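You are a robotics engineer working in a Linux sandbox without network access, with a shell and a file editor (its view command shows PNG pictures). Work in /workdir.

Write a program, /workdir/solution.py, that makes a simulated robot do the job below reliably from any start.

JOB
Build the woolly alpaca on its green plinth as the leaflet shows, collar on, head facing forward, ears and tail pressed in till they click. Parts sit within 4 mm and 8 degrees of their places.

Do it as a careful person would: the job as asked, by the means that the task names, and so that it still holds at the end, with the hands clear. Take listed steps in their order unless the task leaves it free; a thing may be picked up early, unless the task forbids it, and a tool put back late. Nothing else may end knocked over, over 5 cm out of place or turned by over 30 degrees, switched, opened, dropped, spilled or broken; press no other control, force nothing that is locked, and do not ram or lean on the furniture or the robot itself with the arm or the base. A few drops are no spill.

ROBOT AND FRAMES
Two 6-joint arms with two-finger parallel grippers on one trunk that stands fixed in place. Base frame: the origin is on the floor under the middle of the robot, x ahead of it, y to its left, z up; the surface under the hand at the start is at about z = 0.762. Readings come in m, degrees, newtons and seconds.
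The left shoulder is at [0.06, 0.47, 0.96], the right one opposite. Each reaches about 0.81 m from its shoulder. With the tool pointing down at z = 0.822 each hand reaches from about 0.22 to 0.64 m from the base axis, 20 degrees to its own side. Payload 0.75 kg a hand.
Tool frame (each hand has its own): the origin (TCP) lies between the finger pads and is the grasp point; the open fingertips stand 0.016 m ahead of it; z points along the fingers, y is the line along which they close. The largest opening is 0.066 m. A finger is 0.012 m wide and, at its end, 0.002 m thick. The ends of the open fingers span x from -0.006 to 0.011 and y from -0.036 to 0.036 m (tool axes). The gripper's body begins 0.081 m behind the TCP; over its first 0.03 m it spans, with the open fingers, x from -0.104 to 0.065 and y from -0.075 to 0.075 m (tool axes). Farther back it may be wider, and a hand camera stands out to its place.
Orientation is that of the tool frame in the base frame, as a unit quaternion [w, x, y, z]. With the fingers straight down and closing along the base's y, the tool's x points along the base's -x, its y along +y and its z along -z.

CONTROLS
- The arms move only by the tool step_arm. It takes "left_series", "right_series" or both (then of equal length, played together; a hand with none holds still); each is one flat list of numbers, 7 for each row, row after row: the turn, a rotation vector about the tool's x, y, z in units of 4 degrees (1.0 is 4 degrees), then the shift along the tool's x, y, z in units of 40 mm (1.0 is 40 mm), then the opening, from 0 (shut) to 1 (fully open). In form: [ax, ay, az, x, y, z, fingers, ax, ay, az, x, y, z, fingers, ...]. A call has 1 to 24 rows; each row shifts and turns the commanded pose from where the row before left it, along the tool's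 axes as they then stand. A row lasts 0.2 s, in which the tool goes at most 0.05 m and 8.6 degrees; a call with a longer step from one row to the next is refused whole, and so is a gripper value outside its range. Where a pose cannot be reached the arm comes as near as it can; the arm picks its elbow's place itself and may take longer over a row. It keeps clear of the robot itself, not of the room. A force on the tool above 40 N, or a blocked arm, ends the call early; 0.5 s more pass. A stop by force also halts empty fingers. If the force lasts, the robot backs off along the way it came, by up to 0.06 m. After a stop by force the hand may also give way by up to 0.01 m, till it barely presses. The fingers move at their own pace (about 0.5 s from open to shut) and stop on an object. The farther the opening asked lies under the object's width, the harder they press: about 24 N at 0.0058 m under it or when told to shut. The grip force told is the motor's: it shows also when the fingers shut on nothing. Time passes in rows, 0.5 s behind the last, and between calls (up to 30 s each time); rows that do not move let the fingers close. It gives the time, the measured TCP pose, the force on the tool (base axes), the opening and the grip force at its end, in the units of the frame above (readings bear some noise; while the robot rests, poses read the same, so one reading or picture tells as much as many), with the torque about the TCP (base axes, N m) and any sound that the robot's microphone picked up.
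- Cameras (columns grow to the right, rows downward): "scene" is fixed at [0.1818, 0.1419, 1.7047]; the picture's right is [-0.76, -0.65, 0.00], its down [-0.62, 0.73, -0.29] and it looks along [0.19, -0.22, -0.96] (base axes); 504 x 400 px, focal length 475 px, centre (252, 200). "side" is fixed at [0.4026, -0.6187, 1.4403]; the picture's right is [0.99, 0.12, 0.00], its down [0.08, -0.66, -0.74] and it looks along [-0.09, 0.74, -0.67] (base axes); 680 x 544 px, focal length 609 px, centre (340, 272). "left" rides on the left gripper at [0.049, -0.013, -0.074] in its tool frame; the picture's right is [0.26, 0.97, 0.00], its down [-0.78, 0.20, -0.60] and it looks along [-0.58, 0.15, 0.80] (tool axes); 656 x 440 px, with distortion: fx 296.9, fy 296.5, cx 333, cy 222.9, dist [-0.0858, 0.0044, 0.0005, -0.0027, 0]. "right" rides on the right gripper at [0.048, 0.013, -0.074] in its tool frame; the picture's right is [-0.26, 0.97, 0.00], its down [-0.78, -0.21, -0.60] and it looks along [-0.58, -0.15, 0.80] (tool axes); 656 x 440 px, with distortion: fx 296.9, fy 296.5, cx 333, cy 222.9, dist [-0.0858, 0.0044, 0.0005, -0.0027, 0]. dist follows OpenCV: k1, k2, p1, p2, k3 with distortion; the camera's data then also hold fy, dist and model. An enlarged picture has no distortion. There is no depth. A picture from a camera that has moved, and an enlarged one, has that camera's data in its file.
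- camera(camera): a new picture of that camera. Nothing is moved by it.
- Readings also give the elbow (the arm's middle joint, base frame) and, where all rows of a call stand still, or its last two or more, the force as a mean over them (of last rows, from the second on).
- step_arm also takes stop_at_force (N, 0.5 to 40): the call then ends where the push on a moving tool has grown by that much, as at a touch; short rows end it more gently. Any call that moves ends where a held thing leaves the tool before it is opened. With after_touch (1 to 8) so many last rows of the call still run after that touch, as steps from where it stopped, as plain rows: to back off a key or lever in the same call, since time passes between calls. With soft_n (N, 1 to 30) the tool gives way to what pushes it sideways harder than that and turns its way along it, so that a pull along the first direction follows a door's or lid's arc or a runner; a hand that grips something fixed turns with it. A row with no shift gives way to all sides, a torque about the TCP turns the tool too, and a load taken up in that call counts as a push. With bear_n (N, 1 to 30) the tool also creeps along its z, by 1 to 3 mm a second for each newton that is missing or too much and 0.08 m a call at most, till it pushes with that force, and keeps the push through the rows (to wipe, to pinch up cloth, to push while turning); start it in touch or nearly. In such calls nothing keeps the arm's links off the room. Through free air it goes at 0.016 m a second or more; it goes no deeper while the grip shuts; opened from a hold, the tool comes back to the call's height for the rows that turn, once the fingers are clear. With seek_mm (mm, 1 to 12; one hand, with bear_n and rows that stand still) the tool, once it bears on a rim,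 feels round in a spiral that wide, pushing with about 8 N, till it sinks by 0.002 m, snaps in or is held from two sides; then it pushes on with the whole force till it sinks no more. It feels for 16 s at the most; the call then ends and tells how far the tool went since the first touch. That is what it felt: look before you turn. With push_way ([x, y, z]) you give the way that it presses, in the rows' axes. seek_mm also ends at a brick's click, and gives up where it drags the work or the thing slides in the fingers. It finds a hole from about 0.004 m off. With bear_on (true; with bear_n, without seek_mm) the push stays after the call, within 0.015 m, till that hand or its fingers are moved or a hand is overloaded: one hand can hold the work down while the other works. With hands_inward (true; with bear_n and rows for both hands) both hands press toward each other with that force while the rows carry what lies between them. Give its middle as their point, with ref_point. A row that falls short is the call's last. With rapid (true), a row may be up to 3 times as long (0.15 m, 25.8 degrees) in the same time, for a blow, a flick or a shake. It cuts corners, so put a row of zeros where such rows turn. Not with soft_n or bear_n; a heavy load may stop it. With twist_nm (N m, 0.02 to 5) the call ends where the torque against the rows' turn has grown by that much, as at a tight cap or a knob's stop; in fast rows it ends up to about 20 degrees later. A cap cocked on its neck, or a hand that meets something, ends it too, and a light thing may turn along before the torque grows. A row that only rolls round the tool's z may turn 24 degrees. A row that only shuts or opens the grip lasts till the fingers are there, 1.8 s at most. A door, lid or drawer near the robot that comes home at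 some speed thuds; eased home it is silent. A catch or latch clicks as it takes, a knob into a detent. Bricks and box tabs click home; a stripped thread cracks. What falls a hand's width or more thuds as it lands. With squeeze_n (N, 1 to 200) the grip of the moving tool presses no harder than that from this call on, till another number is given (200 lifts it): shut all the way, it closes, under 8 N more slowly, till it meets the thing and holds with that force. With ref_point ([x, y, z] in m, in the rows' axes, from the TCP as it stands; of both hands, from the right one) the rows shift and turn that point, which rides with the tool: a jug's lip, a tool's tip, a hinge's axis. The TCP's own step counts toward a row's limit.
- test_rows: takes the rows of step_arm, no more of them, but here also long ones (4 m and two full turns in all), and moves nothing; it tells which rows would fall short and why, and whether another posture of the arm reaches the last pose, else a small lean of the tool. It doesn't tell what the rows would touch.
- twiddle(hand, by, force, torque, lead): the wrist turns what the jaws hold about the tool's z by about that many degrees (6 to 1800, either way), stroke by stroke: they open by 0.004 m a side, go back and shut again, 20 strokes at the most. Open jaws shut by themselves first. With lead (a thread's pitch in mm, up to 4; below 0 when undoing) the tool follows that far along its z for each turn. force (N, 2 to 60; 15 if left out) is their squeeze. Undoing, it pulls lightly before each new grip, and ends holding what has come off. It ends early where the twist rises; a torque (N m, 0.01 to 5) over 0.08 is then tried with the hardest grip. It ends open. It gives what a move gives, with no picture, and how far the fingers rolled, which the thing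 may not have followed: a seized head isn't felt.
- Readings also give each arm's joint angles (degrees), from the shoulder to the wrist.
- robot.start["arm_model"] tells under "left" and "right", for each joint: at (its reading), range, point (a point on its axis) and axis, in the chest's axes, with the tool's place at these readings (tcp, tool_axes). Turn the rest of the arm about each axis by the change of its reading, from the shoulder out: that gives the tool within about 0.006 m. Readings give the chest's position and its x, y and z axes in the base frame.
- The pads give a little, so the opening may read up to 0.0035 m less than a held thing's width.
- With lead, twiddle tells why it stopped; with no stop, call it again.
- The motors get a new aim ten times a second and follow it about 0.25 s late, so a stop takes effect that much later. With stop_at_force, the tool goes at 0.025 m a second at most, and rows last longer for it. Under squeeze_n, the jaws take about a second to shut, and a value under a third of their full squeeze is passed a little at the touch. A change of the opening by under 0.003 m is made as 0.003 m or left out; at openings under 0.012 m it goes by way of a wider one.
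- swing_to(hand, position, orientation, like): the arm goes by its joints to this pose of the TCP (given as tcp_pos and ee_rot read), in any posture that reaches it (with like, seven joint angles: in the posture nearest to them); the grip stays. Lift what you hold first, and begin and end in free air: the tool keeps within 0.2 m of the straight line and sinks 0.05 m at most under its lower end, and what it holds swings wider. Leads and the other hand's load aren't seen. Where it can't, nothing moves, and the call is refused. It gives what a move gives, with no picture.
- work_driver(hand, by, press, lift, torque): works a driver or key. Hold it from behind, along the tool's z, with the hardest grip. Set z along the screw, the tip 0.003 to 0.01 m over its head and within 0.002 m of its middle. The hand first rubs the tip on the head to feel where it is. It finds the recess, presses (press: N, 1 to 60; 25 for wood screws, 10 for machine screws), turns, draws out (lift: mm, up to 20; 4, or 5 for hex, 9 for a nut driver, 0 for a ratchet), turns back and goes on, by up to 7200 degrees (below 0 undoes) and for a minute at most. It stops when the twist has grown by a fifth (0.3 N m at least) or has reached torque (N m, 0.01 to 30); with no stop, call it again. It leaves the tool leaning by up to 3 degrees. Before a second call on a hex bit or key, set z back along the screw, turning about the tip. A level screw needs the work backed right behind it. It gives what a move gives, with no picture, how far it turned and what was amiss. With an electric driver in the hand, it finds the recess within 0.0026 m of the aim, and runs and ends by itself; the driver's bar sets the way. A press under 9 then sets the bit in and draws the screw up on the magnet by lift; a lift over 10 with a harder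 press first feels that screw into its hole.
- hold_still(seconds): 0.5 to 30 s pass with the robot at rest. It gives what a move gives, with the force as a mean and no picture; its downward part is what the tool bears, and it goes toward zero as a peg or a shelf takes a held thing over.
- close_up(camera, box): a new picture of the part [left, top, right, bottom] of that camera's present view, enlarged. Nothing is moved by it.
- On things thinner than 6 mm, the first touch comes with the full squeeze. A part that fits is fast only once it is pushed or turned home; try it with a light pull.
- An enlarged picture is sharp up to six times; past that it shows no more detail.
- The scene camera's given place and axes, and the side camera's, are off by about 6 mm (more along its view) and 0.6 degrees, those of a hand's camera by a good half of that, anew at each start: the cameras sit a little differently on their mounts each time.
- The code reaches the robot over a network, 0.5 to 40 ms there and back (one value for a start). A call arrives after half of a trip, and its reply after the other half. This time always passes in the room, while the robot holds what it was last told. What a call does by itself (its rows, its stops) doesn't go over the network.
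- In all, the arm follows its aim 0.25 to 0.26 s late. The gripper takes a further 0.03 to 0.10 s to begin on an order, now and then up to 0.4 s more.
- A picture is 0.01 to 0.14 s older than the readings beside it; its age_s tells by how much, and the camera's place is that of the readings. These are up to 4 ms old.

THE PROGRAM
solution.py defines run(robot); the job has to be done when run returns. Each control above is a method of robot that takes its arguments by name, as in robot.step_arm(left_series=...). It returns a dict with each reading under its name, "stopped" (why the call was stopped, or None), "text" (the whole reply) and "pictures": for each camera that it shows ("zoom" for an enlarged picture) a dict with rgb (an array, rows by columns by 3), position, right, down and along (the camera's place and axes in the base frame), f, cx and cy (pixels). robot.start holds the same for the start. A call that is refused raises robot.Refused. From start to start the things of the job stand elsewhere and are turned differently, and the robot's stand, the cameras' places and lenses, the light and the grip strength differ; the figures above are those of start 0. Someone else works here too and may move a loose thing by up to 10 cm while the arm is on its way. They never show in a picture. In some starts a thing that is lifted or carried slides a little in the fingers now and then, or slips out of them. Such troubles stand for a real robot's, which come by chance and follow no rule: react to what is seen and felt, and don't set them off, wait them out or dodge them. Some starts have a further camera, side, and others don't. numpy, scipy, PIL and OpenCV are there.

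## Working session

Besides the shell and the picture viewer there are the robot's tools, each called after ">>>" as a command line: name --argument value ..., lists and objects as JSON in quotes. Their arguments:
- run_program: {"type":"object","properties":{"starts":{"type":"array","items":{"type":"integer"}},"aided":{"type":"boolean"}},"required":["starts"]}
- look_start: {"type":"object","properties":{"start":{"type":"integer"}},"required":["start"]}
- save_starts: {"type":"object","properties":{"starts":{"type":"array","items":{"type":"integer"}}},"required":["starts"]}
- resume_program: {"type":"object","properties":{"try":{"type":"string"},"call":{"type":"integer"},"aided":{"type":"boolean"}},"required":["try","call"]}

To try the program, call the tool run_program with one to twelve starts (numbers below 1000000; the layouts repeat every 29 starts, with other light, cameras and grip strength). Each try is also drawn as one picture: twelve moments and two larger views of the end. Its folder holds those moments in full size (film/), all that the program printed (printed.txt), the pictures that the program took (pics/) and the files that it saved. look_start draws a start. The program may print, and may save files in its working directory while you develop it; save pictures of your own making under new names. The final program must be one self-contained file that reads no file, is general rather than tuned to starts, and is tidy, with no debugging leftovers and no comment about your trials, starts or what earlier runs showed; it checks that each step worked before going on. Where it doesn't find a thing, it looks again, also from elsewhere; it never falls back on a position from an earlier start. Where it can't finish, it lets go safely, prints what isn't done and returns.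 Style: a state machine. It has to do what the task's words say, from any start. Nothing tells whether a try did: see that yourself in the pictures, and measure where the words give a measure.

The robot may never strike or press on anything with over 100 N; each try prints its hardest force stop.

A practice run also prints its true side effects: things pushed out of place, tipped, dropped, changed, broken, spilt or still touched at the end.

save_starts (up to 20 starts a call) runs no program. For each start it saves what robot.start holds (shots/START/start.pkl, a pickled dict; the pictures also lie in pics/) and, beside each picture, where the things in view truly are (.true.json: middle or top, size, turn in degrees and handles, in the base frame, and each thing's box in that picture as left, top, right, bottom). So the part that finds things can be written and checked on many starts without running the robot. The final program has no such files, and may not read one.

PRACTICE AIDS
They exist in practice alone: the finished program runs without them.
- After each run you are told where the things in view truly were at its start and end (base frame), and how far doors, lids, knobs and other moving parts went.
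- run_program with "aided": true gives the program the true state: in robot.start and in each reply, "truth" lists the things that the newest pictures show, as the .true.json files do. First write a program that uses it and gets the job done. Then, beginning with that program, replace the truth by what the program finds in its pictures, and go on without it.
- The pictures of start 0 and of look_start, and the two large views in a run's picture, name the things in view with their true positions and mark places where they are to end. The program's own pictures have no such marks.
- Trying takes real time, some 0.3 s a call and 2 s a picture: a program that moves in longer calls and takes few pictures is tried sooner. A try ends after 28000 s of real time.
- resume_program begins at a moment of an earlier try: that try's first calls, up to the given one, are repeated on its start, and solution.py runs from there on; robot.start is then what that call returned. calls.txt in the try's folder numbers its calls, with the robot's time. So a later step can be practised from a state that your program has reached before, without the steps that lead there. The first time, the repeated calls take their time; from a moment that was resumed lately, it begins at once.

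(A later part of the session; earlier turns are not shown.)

```bash
cd /workdir; wc -l src/*.py dev/*.py; cat build.py; cat src/a_geometry.py
```

```text
   325 src/a_geometry.py
   340 src/b_vision.py
   151 src/c_parts.py
   342 src/d_arm.py
   292 src/e_plan.py
   131 src/f_search.py
   321 src/g_senses.py
   434 src/h_job.py
    19 dev/ana1.py
    39 dev/ana2.py
    10 dev/ana3.py
    20 dev/ana4.py
     7 dev/ana5.py
    91 dev/base.py
    41 dev/calib.py
     4 dev/collect.py
    77 dev/dims.py
    24 dev/dyn.py
    37 dev/dyn2.py
    19 dev/dyn3.py
    20 dev/dyn4.py
    15 dev/dyn5.py
    35 dev/dyn6.py
     9 dev/dyn7.py
     5 dev/ed.py
    65 dev/exp1.py
    25 dev/fake.py
    11 dev/g1.py
    14 dev/kin0.py
  2336 dev/lib.py
    30 dev/meas.py
    12 dev/mos.py
    19 dev/ortho.py
    13 dev/ortho2.py
    34 dev/t1.py
    16 dev/t2.py
    12 dev/t3.py
    23 dev/t4.py
    76 dev/tools.py
    18 dev/truth.py
     3 dev/v1.py
    17 dev/v2.py
    25 dev/v3.py
     7 dev/v4.py
    19 dev/v5.py
  5583 total
import glob,sys
src=''.join(open(f).read() for f in sorted(glob.glob('/workdir/src/*.py')))
open('/workdir/dev/lib.py','w').write(src)
if len(sys.argv)>1 and sys.argv[1]=='final': open('/workdir/solution.py','w').write(src)
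elif len(sys.argv)>1: open('/workdir/solution.py','w').write(src+'\n\n'+''.join(open(f'/workdir/dev/{n}.py').read() for n in sys.argv[1:]))
import itertools
import math
from collections import Counter, namedtuple
from enum import Enum, auto
from functools import cached_property, lru_cache

import cv2
import numpy as np
from scipy.spatial import ConvexHull

cv2.setNumThreads(1)

MM = 1e-3
DEG = math.pi / 180
TABLE_Z = 0.762
UP = np.array([0.0, 0.0, 1.0])
HANDS = ("left", "right")


# ----------------------------------------------------------------------------------------------
# Rigid transforms
# ----------------------------------------------------------------------------------------------

def rot_x(a):
    c, s = math.cos(a), math.sin(a)
    return np.array([[1, 0, 0], [0, c, -s], [0, s, c]])


def rot_y(a):
    c, s = math.cos(a), math.sin(a)
    return np.array([[c, 0, s], [0, 1, 0], [-s, 0, c]])


def rot_z(a):
    c, s = math.cos(a), math.sin(a)
    return np.array([[c, -s, 0], [s, c, 0], [0, 0, 1]])


def rot_exp(v):
    return cv2.Rodrigues(np.array(v, float))[0]


def rot_log(R):
    v = 0.5 * np.array([R[2, 1] - R[1, 2], R[0, 2] - R[2, 0], R[1, 0] - R[0, 1]])
    s, c = norm(v), 0.5 * (R[0, 0] + R[1, 1] + R[2, 2] - 1)
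    if s < 1e-4:
        return v if c > 0 else cv2.Rodrigues(np.array(R, float))[0].ravel()
    return v * (math.atan2(s, c) / s)


def rot_between(a, b):
    """The shortest turn that takes direction a to direction b."""
    axis = cross(a, b)
    return rot_exp(unit(axis) * math.atan2(norm(axis), float(np.dot(a, b))))


def norm(v):
    return math.sqrt(float(np.dot(v, v)))


def unit(v):
    return np.asarray(v, float) / max(norm(v), 1e-12)


def cross(a, b):
    return np.array([a[1] * b[2] - a[2] * b[1], a[2] * b[0] - a[0] * b[2], a[0] * b[1] - a[1] * b[0]])


def skew(v):
    return np.array([[0, -v[2], v[1]], [v[2], 0, -v[0]], [-v[1], v[0], 0]])


def angle_between(a, b):
    return math.atan2(norm(cross(a, b)), float(np.dot(a, b)))


def heading(v):
    return math.atan2(v[1], v[0])


def wrap(a, period=2 * math.pi):
    return (a + period / 2) % period - period / 2


def pose(R=None, p=(0, 0, 0)):
    T = np.eye(4)
    if R is not None:
        T[:3, :3] = R
    T[:3, 3] = p
    return T


def inverse(T):
    return pose(T[:3, :3].T, -T[:3, :3].T @ T[:3, 3])


def apply(T, points):
    return np.asarray(points, float) @ T[:3, :3].T + T[:3, 3]


def shifted(T, d):
    return pose(T[:3, :3], T[:3, 3] + d)


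def nudged(T, twist):
    """T shifted by twist[:3] and turned about its own origin by twist[3:], in its parent's axes."""
    return pose(rot_exp(twist[3:]) @ T[:3, :3], T[:3, 3] + twist[:3])


def twist_between(A, B):
    """The twist that nudges A to B."""
    return np.concatenate([B[:3, 3] - A[:3, 3], rot_log(B[:3, :3] @ A[:3, :3].T)])


def spread(shift_mm, turn_deg, pivot=None):
    """A twist's covariance; the turns are about pivot (measured from the origin) if one is given."""
    sigma = np.concatenate([np.broadcast_to(shift_mm, 3) * MM, np.broadcast_to(turn_deg, 3) * DEG])
    A = np.eye(6)
    if pivot is not None:
        A[:3, 3:] = skew(pivot)
    return A @ np.diag(sigma ** 2) @ A.T


class Frame:
    """A rigid thing, placed relative to its parent or, without one, in the base frame."""

    def __init__(self, name, local=None, parent=None, shape=None):
        self.name, self.parent, self.shape = name, parent, shape
        self.local = np.eye(4) if local is None else local

    @property
    def world(self):
        return self.local if self.parent is None else self.parent.world @ self.local

    def chain(self):
        return [self] if self.parent is None else [self] + self.parent.chain()

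    def hang_on(self, parent):
        world = self.world
        self.parent = parent
        self.local = world if parent is None else inverse(parent.world) @ world

    def state(self):
        return self.local

    def displace(self, state, change):
        self.local = nudged(state, change)

    def change_from(self, state):
        return twist_between(state, self.local)

    def lever(self, point):
        """The twist about the point, in base axes, that each of this frame's six unknowns makes."""
        axes = np.eye(3) if self.parent is None else self.parent.world[:3, :3]
        matrix = np.zeros((6, 6))
        matrix[:3, :3] = matrix[3:, 3:] = axes
        matrix[:3, 3:] = skew(self.world[:3, 3] - point) @ axes
        return matrix


# ----------------------------------------------------------------------------------------------
# Shapes: edges to look for and convex pieces that hide them (built in millimetres)
# ----------------------------------------------------------------------------------------------

ANY_EDGE, HUE_EDGE, DARK_INSIDE = range(3)
WHITE, WOOD, GREEN, RED = range(4)
Piece = namedtuple("Piece", "normals offsets centre radius facets")


def outline(half_x, half_y, radius, steps):
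    """A rounded rectangle, counterclockwise."""
    points = []
    for k, (sx, sy) in enumerate(((1, 1), (-1, 1), (-1, -1), (1, -1))):
        a = (k + np.linspace(0, 1, steps + 1)) * math.pi / 2
        points.append(np.c_[sx * (half_x - radius) + radius * np.cos(a),
                            sy * (half_y - radius) + radius * np.sin(a)])
    return np.vstack(points)


def ring_points(rings, steps, place):
    """Rings are (z, radius) or (z, half_x, half_y, corner radius)."""
    layers = []
    for z, *size in rings:
        flat = outline(*(size * 3 if len(size) == 1 else size), steps)
        layers.append(np.c_[flat, np.full(len(flat), z)])
    layers = np.array(layers)
    distinct = np.abs(layers - np.roll(layers, 1, axis=1)).max(axis=(0, 2)) > 1e-6
    return apply(np.eye(4) if place is None else place, layers[:, distinct]) * MM


def circle(radius, z, count=8):
    return [(radius * math.cos(a), radius * math.sin(a), z) for a in np.arange(count) * 2 * math.pi / count]


def convex_piece(points):
    hull = ConvexHull(points)
    planes = hull.equations[np.unique(np.round(hull.equations, 5), axis=0, return_index=True)[1]]
    centre = (points.min(0) + points.max(0)) / 2
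    return Piece(planes[:, :3], planes[:, 3], centre, np.linalg.norm(points - centre, axis=1).max(),
                 points[hull.simplices])


class Shape:
    """Each edge is a row: start, end, the normals of its two faces, sharp, cue, tolerance."""

    def __init__(self):
        self.edges, self.pieces, self.clouds = np.zeros((0, 15)), [], {}
        self.swatches, self.tints = np.zeros((0, 3)), np.zeros(0, int)

    def paint(self, tint, points):
        """Notes points that show the tint wherever they can be seen."""
        points = np.reshape(points, (-1, 3))
        self.swatches = np.vstack([self.swatches, points * MM])
        self.tints = np.append(self.tints, [tint] * len(points))
        return self

    def add_edges(self, start, end, first, second, sharp, cue, tolerance):
        start, end, first, second = (np.reshape(v, (-1, 3)) for v in (start, end, first, second))
        rows = np.c_[start, end, first, second, np.tile([sharp, cue, tolerance * MM], (len(start), 1))]
        self.edges = np.vstack([self.edges, rows])

    def block(self, rings, place=None):
        self.pieces.append(convex_piece(ring_points(rings, 3, place).reshape(-1, 3)))
        return self

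    def boxes(self, *slices):
        """A convex piece through slices (z, low x, high x, low y, high y)."""
        corners = [(x, y, z) for z, *span in slices for x in span[:2] for y in span[2:]]
        self.pieces.append(convex_piece(np.array(corners, float) * MM))
        return self

    @cached_property
    def corners(self):
        return np.unique(np.vstack([piece.facets.reshape(-1, 3) for piece in self.pieces]), axis=0)

    def cloud(self, spacing):
        """Points all over the surface, about spacing millimetres apart, the outermost preferred."""
        if spacing not in self.clouds:
            found = []
            for piece in self.pieces:
                points = []
                for facet in piece.facets:
                    steps = 1 + int(2 * np.ptp(facet, axis=0).max() / (spacing * MM))
                    shares = np.array([(i, j, steps - i - j) for i in range(steps + 1) for j in range(steps + 1 - i)])
                    points.append(shares @ facet / steps)
                points = np.vstack(points)
                points = points[np.argsort(-np.linalg.norm(points - piece.centre, axis=1))]
                cells = np.floor((points - piece.centre) / (spacing * MM))
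                found.append(points[np.unique(cells, axis=0, return_index=True)[1]])
            self.clouds[spacing] = np.vstack(found)
        return self.clouds[spacing]

    def solid(self, rings, place=None, creases=(), unseen=(), cue=ANY_EDGE, tolerance=0.1):
        """A convex solid through rings of rising z; creases and unseen list rings by their index."""
        P = ring_points(rings, 10, place)
        Q = np.roll(P, -1, axis=1)
        sides = np.cross(Q[1:] - P[:-1], P[1:] - Q[:-1])
        sides /= np.maximum(np.linalg.norm(sides, axis=2, keepdims=True), 1e-15)
        cap = np.broadcast_to(UP if place is None else place[:3, 2], P[:1].shape)
        faces = np.concatenate([-cap, sides, cap])
        for k in range(len(rings)):
            if k not in unseen:
                self.add_edges(P[k], Q[k], faces[k], faces[k + 1], k in creases,
                               cue, tolerance)
        self.add_edges(P[:-1], P[1:], np.roll(sides, 1, axis=1), sides, False, cue, tolerance)
        return self.block(rings, place)

    def hole(self, x, y, z, half, chamfer, square=False):
        """A chamfered hole in a top face."""
        rings = [(z - d, h, h, 0 if square else h) for d, h in ((chamfer, half), (0, half + chamfer))]
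        P = ring_points(rings, 4, pose(p=(x, y, 0)))
        Q = np.roll(P, -1, axis=1)
        inward = -np.cross(Q[1] - P[0], P[1] - Q[0])
        inward /= np.linalg.norm(inward, axis=1, keepdims=True)
        top = np.broadcast_to(UP, P[1].shape)
        self.add_edges(P[1], Q[1], top, top, True, ANY_EDGE, 0.15)
        self.add_edges(P[0], Q[0], inward, inward, 2, DARK_INSIDE, 0.1)
        return self


class Solids:
    """The convex pieces of some things, where these stand now."""

    def __init__(self, things):
        self.planes, spheres = [], []
        for thing in things:
            T = thing.world
            for piece in thing.shape.pieces:
                normals = T[:3, :3] @ piece.normals.T
                self.planes.append((normals, piece.offsets - T[:3, 3] @ normals))
                spheres.append((*apply(T, piece.centre), piece.radius))
        spheres = np.reshape(spheres, (-1, 4))
        self.centres, self.radii = spheres[:, :3], spheres[:, 3]

    def hide(self, points, eye, margin=-0.35 * MM):
        """Which points cannot be seen from the eye."""
        out = np.zeros(len(points), bool)
        rays, centres = points - eye, self.centres - eye
        lengths = np.linalg.norm(rays, axis=1)[:, None]
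        along = rays @ centres.T / lengths
        nearest = np.clip(along, 0, lengths)
        crossed = (centres ** 2).sum(1) + nearest * (nearest - 2 * along) < (self.radii + abs(margin)) ** 2
        for k in np.nonzero(crossed.any(0))[0]:
            near = np.nonzero(crossed[:, k] & ~out)[0]
            normals, offsets = self.planes[k]
            rate = rays[near] @ normals
            cut = (margin - offsets - eye @ normals) / np.where(np.abs(rate) < 1e-12, 1e-12, rate)
            enter = np.where(rate < 0, cut, 0).max(1, initial=0)
            leave = np.where(rate >= 0, cut, 1).min(1, initial=1)
            out[near[enter < leave]] = True
        return out

    def distances(self, points, horizon):
        """How far, at least, each point is from every piece; no more than the horizon."""
        out = np.full(len(points), horizon)
        gaps = np.maximum(np.maximum(points.min(0) - self.centres, self.centres - points.max(0)), 0)
        close = np.nonzero(np.linalg.norm(gaps, axis=1) < self.radii + horizon)[0]
        centres = self.centres[close]
        within = ((points ** 2).sum(1)[:, None] - 2 * points @ centres.T
                  < (self.radii[close] + horizon) ** 2 - (centres ** 2).sum(1))
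        for k in np.nonzero(within.any(0))[0]:
            near = np.nonzero(within[:, k])[0]
            normals, offsets = self.planes[close[k]]
            out[near] = np.minimum(out[near], (points[near] @ normals + offsets).max(1))
        return out
```

```bash
cd /workdir; cat src/b_vision.py
```

```text
# ----------------------------------------------------------------------------------------------
# Fitting shapes to pictures
# ----------------------------------------------------------------------------------------------

Samples = namedtuple("Samples", "points tangents cues tolerances")
SHAPE_ERROR = spread(0.12, 0.2)


def project(lens, T, points):
    """Pixels and depths of points (base frame) for a camera at T."""
    local = (np.reshape(points, (-1, 3)) - T[:3, 3]) @ T[:3, :3]
    flat = local[:, :2] / np.maximum(local[:, 2:], 1e-3)
    if "dist" in lens:
        k1, k2, p1, p2 = lens["dist"][:4]
        x, y = flat.T
        r2 = np.minimum(x * x + y * y, 3.0)
        gain = 1 + k1 * r2 + k2 * r2 * r2
        flat = np.c_[x * gain + 2 * p1 * x * y + p2 * (r2 + 2 * x * x),
                     y * gain + 2 * p2 * x * y + p1 * (r2 + 2 * y * y)]
    return flat * (lens["f"], lens.get("fy", lens["f"])) + (lens["cx"] - 0.5, lens["cy"] - 0.5), local[:, 2]


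def edge_field(colours):
    """For each pixel, how much of an edge it is (0 to 200), and in which of 16 directions."""
    dx, dy = (cv2.Sobel(colours, cv2.CV_32F, *order, scale=0.125) for order in ((1, 0), (0, 1)))
    xx, xy, yy, total = (cv2.transform(v, np.ones((1, 3), np.float32)) for v in (dx * dx, dx * dy, dy * dy, colours))
    size, angle = cv2.cartToPolar(xx - yy, 2 * xy)
    size, level = np.sqrt(size), cv2.blur(total, (7, 7)) / 1.73 + 40
    strength = np.clip(((size - 0.6 * cv2.blur(size, (9, 9))) / level - 0.003) / 0.012, 0, 1)
    return np.array([strength * 200, angle * (8 / math.pi) % 16], np.uint8)


class Shot:
    """One picture, with the frame of the camera that took it."""

    def __init__(self, picture, camera):
        self.camera, self.rgb = camera, np.ascontiguousarray(picture["rgb"])
        self.lens, self.focal = {k: v for k, v in picture.items() if k != "rgb"}, picture["f"]
        self.size = np.array(self.rgb.shape[1::-1])
        self.smooth = cv2.GaussianBlur(self.rgb.astype(np.float32), (0, 0), 0.9)

    def project(self, points):
        return project(self.lens, self.camera.world, points)

    def shows(self, points, margin=3):
        pixels, depth = self.project(points)
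        return (depth > 0.02) & (pixels > margin).all(1) & (pixels < self.size - 1 - margin).all(1)

    def colours(self, pixels):
        grid = np.asarray(pixels, np.float32)
        return cv2.remap(self.smooth, grid, None, cv2.INTER_LINEAR, borderMode=cv2.BORDER_REPLICATE)

    @cached_property
    def edge_maps(self):
        """At half size, how plainly an edge runs in each of eight directions."""
        strength, sector = np.concatenate([edge_field(self.smooth[max(top - 8, 0):top + 208])[:, 8 * (top > 0):][:, :200]
                                           for top in range(0, self.size[1], 200)], axis=1)
        maps = []
        for k in range(8):
            gain = np.zeros(256, np.uint8)
            gain[(2 * k + np.arange(-2, 2)) % 16] = 170, 255, 255, 170
            found = cv2.dilate(cv2.multiply(strength, cv2.LUT(sector, gain), scale=1 / 255), np.ones((3, 3)))
            maps.append(cv2.GaussianBlur(cv2.resize(found, None, fx=0.5, fy=0.5, interpolation=cv2.INTER_AREA),
                                         (0, 0), 0.7))
        clutter = (np.sum(maps, axis=0, dtype=np.uint16) // 12).astype(np.uint8)
        return np.array([cv2.subtract(found, clutter) for found in maps])

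    @cached_property
    def tint_maps(self):
        """At half size, where the picture is white, wooden, green and red. The wood tells the colour cast."""
        logs = np.log(cv2.resize(self.smooth, None, fx=0.5, fy=0.5, interpolation=cv2.INTER_AREA) + 4)
        level, red, blue = logs[..., 1], logs[..., 0] - logs[..., 1], logs[..., 2] - logs[..., 1]
        wood = (red > 0.06) & (red < 0.45) & (blue - red < -0.35)
        if wood.mean() > 0.05:
            red, blue = red + 0.21 - np.median(red[wood]), blue - 0.33 - np.median(blue[wood])
        bright = level > (np.median(level[wood]) if wood.any() else 4.8) - 0.25
        return 200 * np.array([(np.abs(red) < 0.25) & (blue - red > -0.25) & bright,
                               (red > 0.05) & (red < 0.5) & (blue - red < -0.38),
                               (red < -0.2) & (blue < -0.15), red > 0.6], np.uint8)

    def on_level(self, pixels, z):
        """The points at height z that an undistorted picture shows at the pixels."""
        C = self.camera.world
        flat = (np.reshape(pixels, (-1, 2)) + 0.5 - (self.lens["cx"], self.lens["cy"])) / self.focal
        rays = np.c_[flat, np.ones(len(flat))] @ C[:3, :3].T
        return C[:3, 3] + rays * ((z - C[2, 3]) / np.minimum(rays[:, 2:], -0.05))

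    def normals(self, points, tangents):
        """Pixels of edge points, their depths, and the edges' normals in the picture."""
        pixels, depth = self.project(points)
        along = self.project(points + 1e-4 * tangents)[0] - pixels
        along /= np.maximum(np.linalg.norm(along, axis=1, keepdims=True), 1e-12)
        return pixels, depth, np.c_[-along[:, 1], along[:, 0]]


def edge_samples(shot, thing, solids, spacing=5.0, most=220, margin=3):
    """Points on the thing's edges that the shot should show, in the thing's own frame.

    Vague edges get fewer. The tangents run so that the normal in the picture points out of the outline."""
    T, eye = thing.world, shot.camera.world[:3, 3]
    edges = thing.shape.edges
    to_eye = apply(inverse(T), eye) - edges[:, :3]
    to_eye /= np.linalg.norm(to_eye, axis=1, keepdims=True)
    first, second = (np.einsum("ij,ij->i", to_eye, edges[:, k:k + 3]) for k in (6, 9))
    rim = (first > 0) != (second > 0)
    seen = rim | ((edges[:, 12] > 0) & (np.minimum(first, second) > 0.12))
    edges, flip = edges[seen], (rim & (first > 0))[seen]
    span = edges[:, 3:6] - edges[:, :3]
    depth = max(norm(eye - T[:3, 3]), 0.04)
    lengths = np.linalg.norm(np.cross(span, to_eye[seen]), axis=1) * shot.focal / depth
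    lengths *= np.minimum(0.45 * MM / edges[:, 14], 1)
    ends = np.cumsum(lengths)
    if not len(ends):
        return Samples(np.zeros((0, 3)), np.zeros((0, 3)), np.zeros(0, int), np.zeros(0))
    step = max(min(spacing, 1.1 * MM * shot.focal / depth), ends[-1] / (2 * most))
    marks = np.arange(step / 2, ends[-1], step)
    k = np.searchsorted(ends, marks)
    points = edges[k, 3:6] - span[k] * ((ends[k] - marks) / lengths[k])[:, None]
    tangents = span[k] / np.linalg.norm(span[k], axis=1, keepdims=True) * np.where(flip[k], -1, 1)[:, None]
    keep = np.nonzero(shot.shows(apply(T, points), margin))[0]
    lifted = apply(T, points[keep] + np.outer(edges[k[keep], 12] == 2, UP) * 1.2 * MM)
    keep = keep[~solids.hide(lifted, eye)]
    if len(keep) > most:
        keep = keep[np.linspace(0, len(keep) - 1, most).astype(int)]
    return Samples(points[keep], tangents[keep], edges[k[keep], 13].astype(int), edges[k[keep], 14])


def edge_candidates(shot, pixels, normals, cues, reach, keep=4):
    """The strongest edges across each sample: their offsets in pixels and their merits (0 to 1)."""
    steps = np.arange(-reach - 2, reach + 3, dtype=np.float32)
    line = pixels[:, None] + steps[None, :, None] * normals[:, None]
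    along = 1.3 * np.c_[normals[:, 1], -normals[:, 0]][:, None]
    before, middle, after = (shot.colours(line + k * along) for k in (-1, 0, 1))
    colour = (before + middle + after) / 3
    slope = (colour[:, 2:] - colour[:, :-2]) / 2
    colour = colour[:, 1:-1]
    level = np.sqrt((colour * colour).sum(2))
    size = np.sqrt((slope * slope).sum(2))
    aslant = np.sqrt(((after - before)[:, 1:-1] ** 2).sum(2)) / 2.6
    brighter = (slope * colour).sum(2) / (level + 1e-3)
    hue = np.sqrt(np.maximum(size * size - brighter * brighter, 0))
    strength = np.choose(cues[:, None], [np.hypot(size, 2 * hue), 5 * hue, brighter]) * (aslant < 0.6 * size)
    strength = (strength / (level + 40))[:, 1:-1]
    low, peak, high = size[:, :-2], size[:, 1:-1], size[:, 2:]
    merit = np.where((peak > low) & (peak >= high), np.clip((strength - 0.008) / 0.04, 0, None), 0)
    offsets = steps[2:-2] + 0.5 * (low - high) / np.minimum(low - 2 * peak + high, -1e-6)
    best = np.argsort(-merit, axis=1)[:, :keep]
    merit = np.take_along_axis(merit, best, 1)
    return np.take_along_axis(offsets, best, 1), merit / (0.5 + merit)


def direction_bins(normals):
    return np.round(np.arctan2(normals[:, 1], normals[:, 0]) * (8 / math.pi)).astype(int) % 8


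def slide(maps, layers, pixels, low, high):
    """The mean of maps[layer] at the pixels (half size), for each shift from low to high."""
    height, width = maps.shape[1:]
    total = np.zeros((high[1] - low[1] + 1, high[0] - low[0] + 1), np.uint16)
    for layer, (x, y) in zip(layers, (np.round(pixels / 2 - 0.25).astype(int) + low).tolist()):
        x0, y0, x1, y1 = max(x, 0), max(y, 0), min(x + total.shape[1], width), min(y + total.shape[0], height)
        if x0 < x1 and y0 < y1:
            total[y0 - y:y1 - y, x0 - x:x1 - x] += maps[layer, y0:y1, x0:x1]
    return total.astype(np.float32) / (200 * max(len(pixels), 1))


class Match:
    """The samples of one thing in one shot, with the edges found near them."""

    def __init__(self, shot, thing, solids):
        self.shot, self.thing = shot, thing
        self.samples = edge_samples(shot, thing, solids)
        self.count = len(self.samples.points)
        T = thing.world
        self.pixels, depth, self.normals = shot.normals(apply(T, self.samples.points),
                                                        self.samples.tangents @ T[:3, :3].T)
        self.sigma = np.hypot(0.4, self.samples.tolerances * shot.focal / np.maximum(depth, 0.02))
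        self.offsets = self.merits = None
        self.agree, self.blur = 0.0, 0.5

    def search(self, reach):
        self.offsets, self.merits = edge_candidates(self.shot, self.pixels, self.normals, self.samples.cues, reach)

    def jacobian(self):
        """How far each sample has moved across its edge, and how it moves with a twist of the thing."""
        T, C = self.thing.world, self.shot.camera.world
        points = apply(T, self.samples.points)
        pixels, depth = self.shot.project(points)
        across = self.normals @ C[:3, :2].T
        slant = np.einsum("ij,ij->i", across, points - C[:3, 3]) / depth
        gradient = (across - slant[:, None] * C[:3, 2]) * (self.shot.focal / depth)[:, None]
        moved = np.einsum("ij,ij->i", pixels - self.pixels, self.normals)
        return moved, np.hstack([gradient, np.cross(points - T[:3, 3], gradient)])

    def pull(self):
        """Information and gradient for a twist of the thing; each sample is drawn to the edges near it."""
        moved, jacobian = self.jacobian()
        gaps = self.offsets - moved[:, None]
        draw = self.merits * np.exp(-0.5 * (gaps / np.hypot(1.5 * self.sigma, self.blur)[:, None]) ** 2)
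        total = draw.sum(1)
        self.agree = float(np.mean(np.minimum(total / 0.3, 1)))
        weights = min(0.3, 14 / self.count) / (total + 0.08) / (self.sigma ** 2 + 0.25 * self.blur ** 2)
        information = jacobian.T @ (jacobian * (weights * total)[:, None])
        soften = np.linalg.inv(np.eye(6) + information @ SHAPE_ERROR)
        return soften @ information, soften @ (jacobian.T @ (weights * (draw * gaps).sum(1)))


class Belief:
    """The joint uncertainty of all frames whose place is estimated."""

    def __init__(self):
        self.slots, self.covariance = {}, np.zeros((0, 0))

    def restart(self, frame, covariance):
        if frame not in self.slots:
            self.slots[frame] = np.arange(6) + len(self.covariance)
            self.covariance = np.pad(self.covariance, (0, 6))
        self.fade(frame, 0.0, covariance)

    def fade(self, frame, keep, covariance):
        """Keeps that share of the frame's error, and adds a new one."""
        slot = self.slots[frame]
        self.covariance[slot] *= keep
        self.covariance[:, slot] *= keep
        self.covariance[np.ix_(slot, slot)] += covariance

    def loosen(self, frame, covariance):
        self.fade(frame, 1.0, covariance)


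class Fit:
    """Moves things and cameras, as far as the belief lets them, till the things' edges lie on the shots'.

    It ends by keep(), which the belief learns from, or by undo()."""

    def __init__(self, belief, shots, things, blockers, only=None):
        self.belief, self.shots, self.things, self.blockers = belief, shots, things, blockers
        chains = [f for leaf in things + [s.camera for s in shots] for f in leaf.chain()]
        self.frames = only or [f for f in dict.fromkeys(chains) if f in belief.slots]
        self.states = [f.state() for f in self.frames]
        self.slots = np.concatenate([belief.slots[f] for f in self.frames])
        self.prior = belief.covariance[np.ix_(self.slots, self.slots)]
        self.change = np.zeros(len(self.slots))
        self.information, self.drive = np.zeros_like(self.prior), np.zeros_like(self.change)
        self.matches = []

    def jump(self, change):
        self.change = change
        for k, (frame, state) in enumerate(zip(self.frames, self.states)):
            frame.displace(state, change[6 * k:6 * k + 6])

    def resume(self):
        """Goes on from wherever the frames have been put meanwhile."""
        self.change = np.concatenate([f.change_from(state) for f, state in zip(self.frames, self.states)])
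        return self

    def sample(self):
        solids = Solids(self.blockers)
        self.matches = [m for m in (Match(s, t, solids) for s in self.shots for t in self.things) if m.count >= 5]
        for match in self.matches:
            moved, moving, origin = match.thing.chain(), match.shot.camera.chain(), match.thing.world[:3, 3]
            signs = [(f in moved) - (f in moving) for f in self.frames]
            match.lever = np.hstack([sign * f.lever(origin) if sign else np.zeros((6, 6))
                                     for f, sign in zip(self.frames, signs)])

    def step(self, gain=1.0):
        self.information = np.zeros_like(self.prior)
        gradient = np.zeros_like(self.change)
        for match in self.matches:
            information, pull = match.pull()
            self.information += gain * match.lever.T @ information @ match.lever
            gradient += gain * match.lever.T @ pull
        self.drive = np.linalg.solve(np.eye(len(gradient)) + self.information @ self.prior,
                                     gradient + self.information @ self.change)
        self.jump(self.prior @ self.drive)

    def doubt(self, match):
        """How far, in pixels, the match's edges may be from where the belief had them."""
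        jacobian = match.jacobian()[1]
        return math.sqrt(np.mean(np.sum(jacobian @ (match.lever @ self.prior @ match.lever.T) * jacobian, axis=1)))

    def lock_on(self, span):
        """Takes up the common shift in the first shot, up to span pixels, that suits the things best."""
        self.sample()
        self.matches = [m for m in self.matches if m.shot is self.shots[0]]
        if not self.matches:
            return self
        pixels, normals = np.vstack([m.pixels for m in self.matches]), np.vstack([m.normals for m in self.matches])
        some, half = slice(None, None, 1 + len(pixels) // 300), int(span / 2) + 1
        score = slide(self.shots[0].edge_maps, direction_bins(normals[some]), pixels[some], (-half,) * 2, (half,) * 2)
        steps = np.arange(-half, half + 1) / half
        shift = 2.0 * (np.array(cv2.minMaxLoc(score * (1 - 0.15 * np.add.outer(steps ** 2, steps ** 2)))[3]) - half)
        for match in self.matches:
            match.offsets, match.merits, match.blur = (match.normals @ shift)[:, None], np.ones((match.count, 1)), 1e3
        self.step(1e5)
        return self

    def run(self, widest=9.0):
        """Draws in from blurs of at most widest pixels."""
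        self.sample()
        blurs = {(m.shot, m.thing): min(max(self.doubt(m), 1.5), widest) for m in self.matches}
        while True:
            last = max(blurs.values(), default=0) <= 2.0
            for match in self.matches:
                match.blur = blurs.get((match.shot, match.thing), 1.5)
                match.search(int(2 * match.blur + 2))
            for _ in range(4 if last else 3):
                self.step()
                for match in self.matches:
                    match.blur = max(0.68 * match.blur, 0.5)
            if last:
                return self
            blurs = {key: max(0.36 * blur, 1.5) for key, blur in blurs.items()}
            self.sample()

    def seen(self, thing=None):
        return sum(m.count for m in self.matches if thing in (None, m.thing))

    def agreement(self, thing=None):
        return sum(m.agree * m.count for m in self.matches if thing in (None, m.thing)) / (self.seen(thing) + 3)

    def strain(self):
        """The squared distance from the belief, in standard deviations."""
        return float(self.change @ self.drive)

    def undo(self):
        self.jump(np.zeros_like(self.change))

    def keep(self):
        belief = self.belief
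        shared = belief.covariance[:, self.slots]
        change = shared @ self.drive
        for frame, slot in belief.slots.items():
            if frame not in self.frames:
                frame.displace(frame.state(), change[slot])
        gain = np.linalg.solve(np.eye(len(self.slots)) + self.information @ self.prior, self.information)
        covariance = belief.covariance - shared @ gain @ shared.T
        belief.covariance = (covariance + covariance.T) / 2
```

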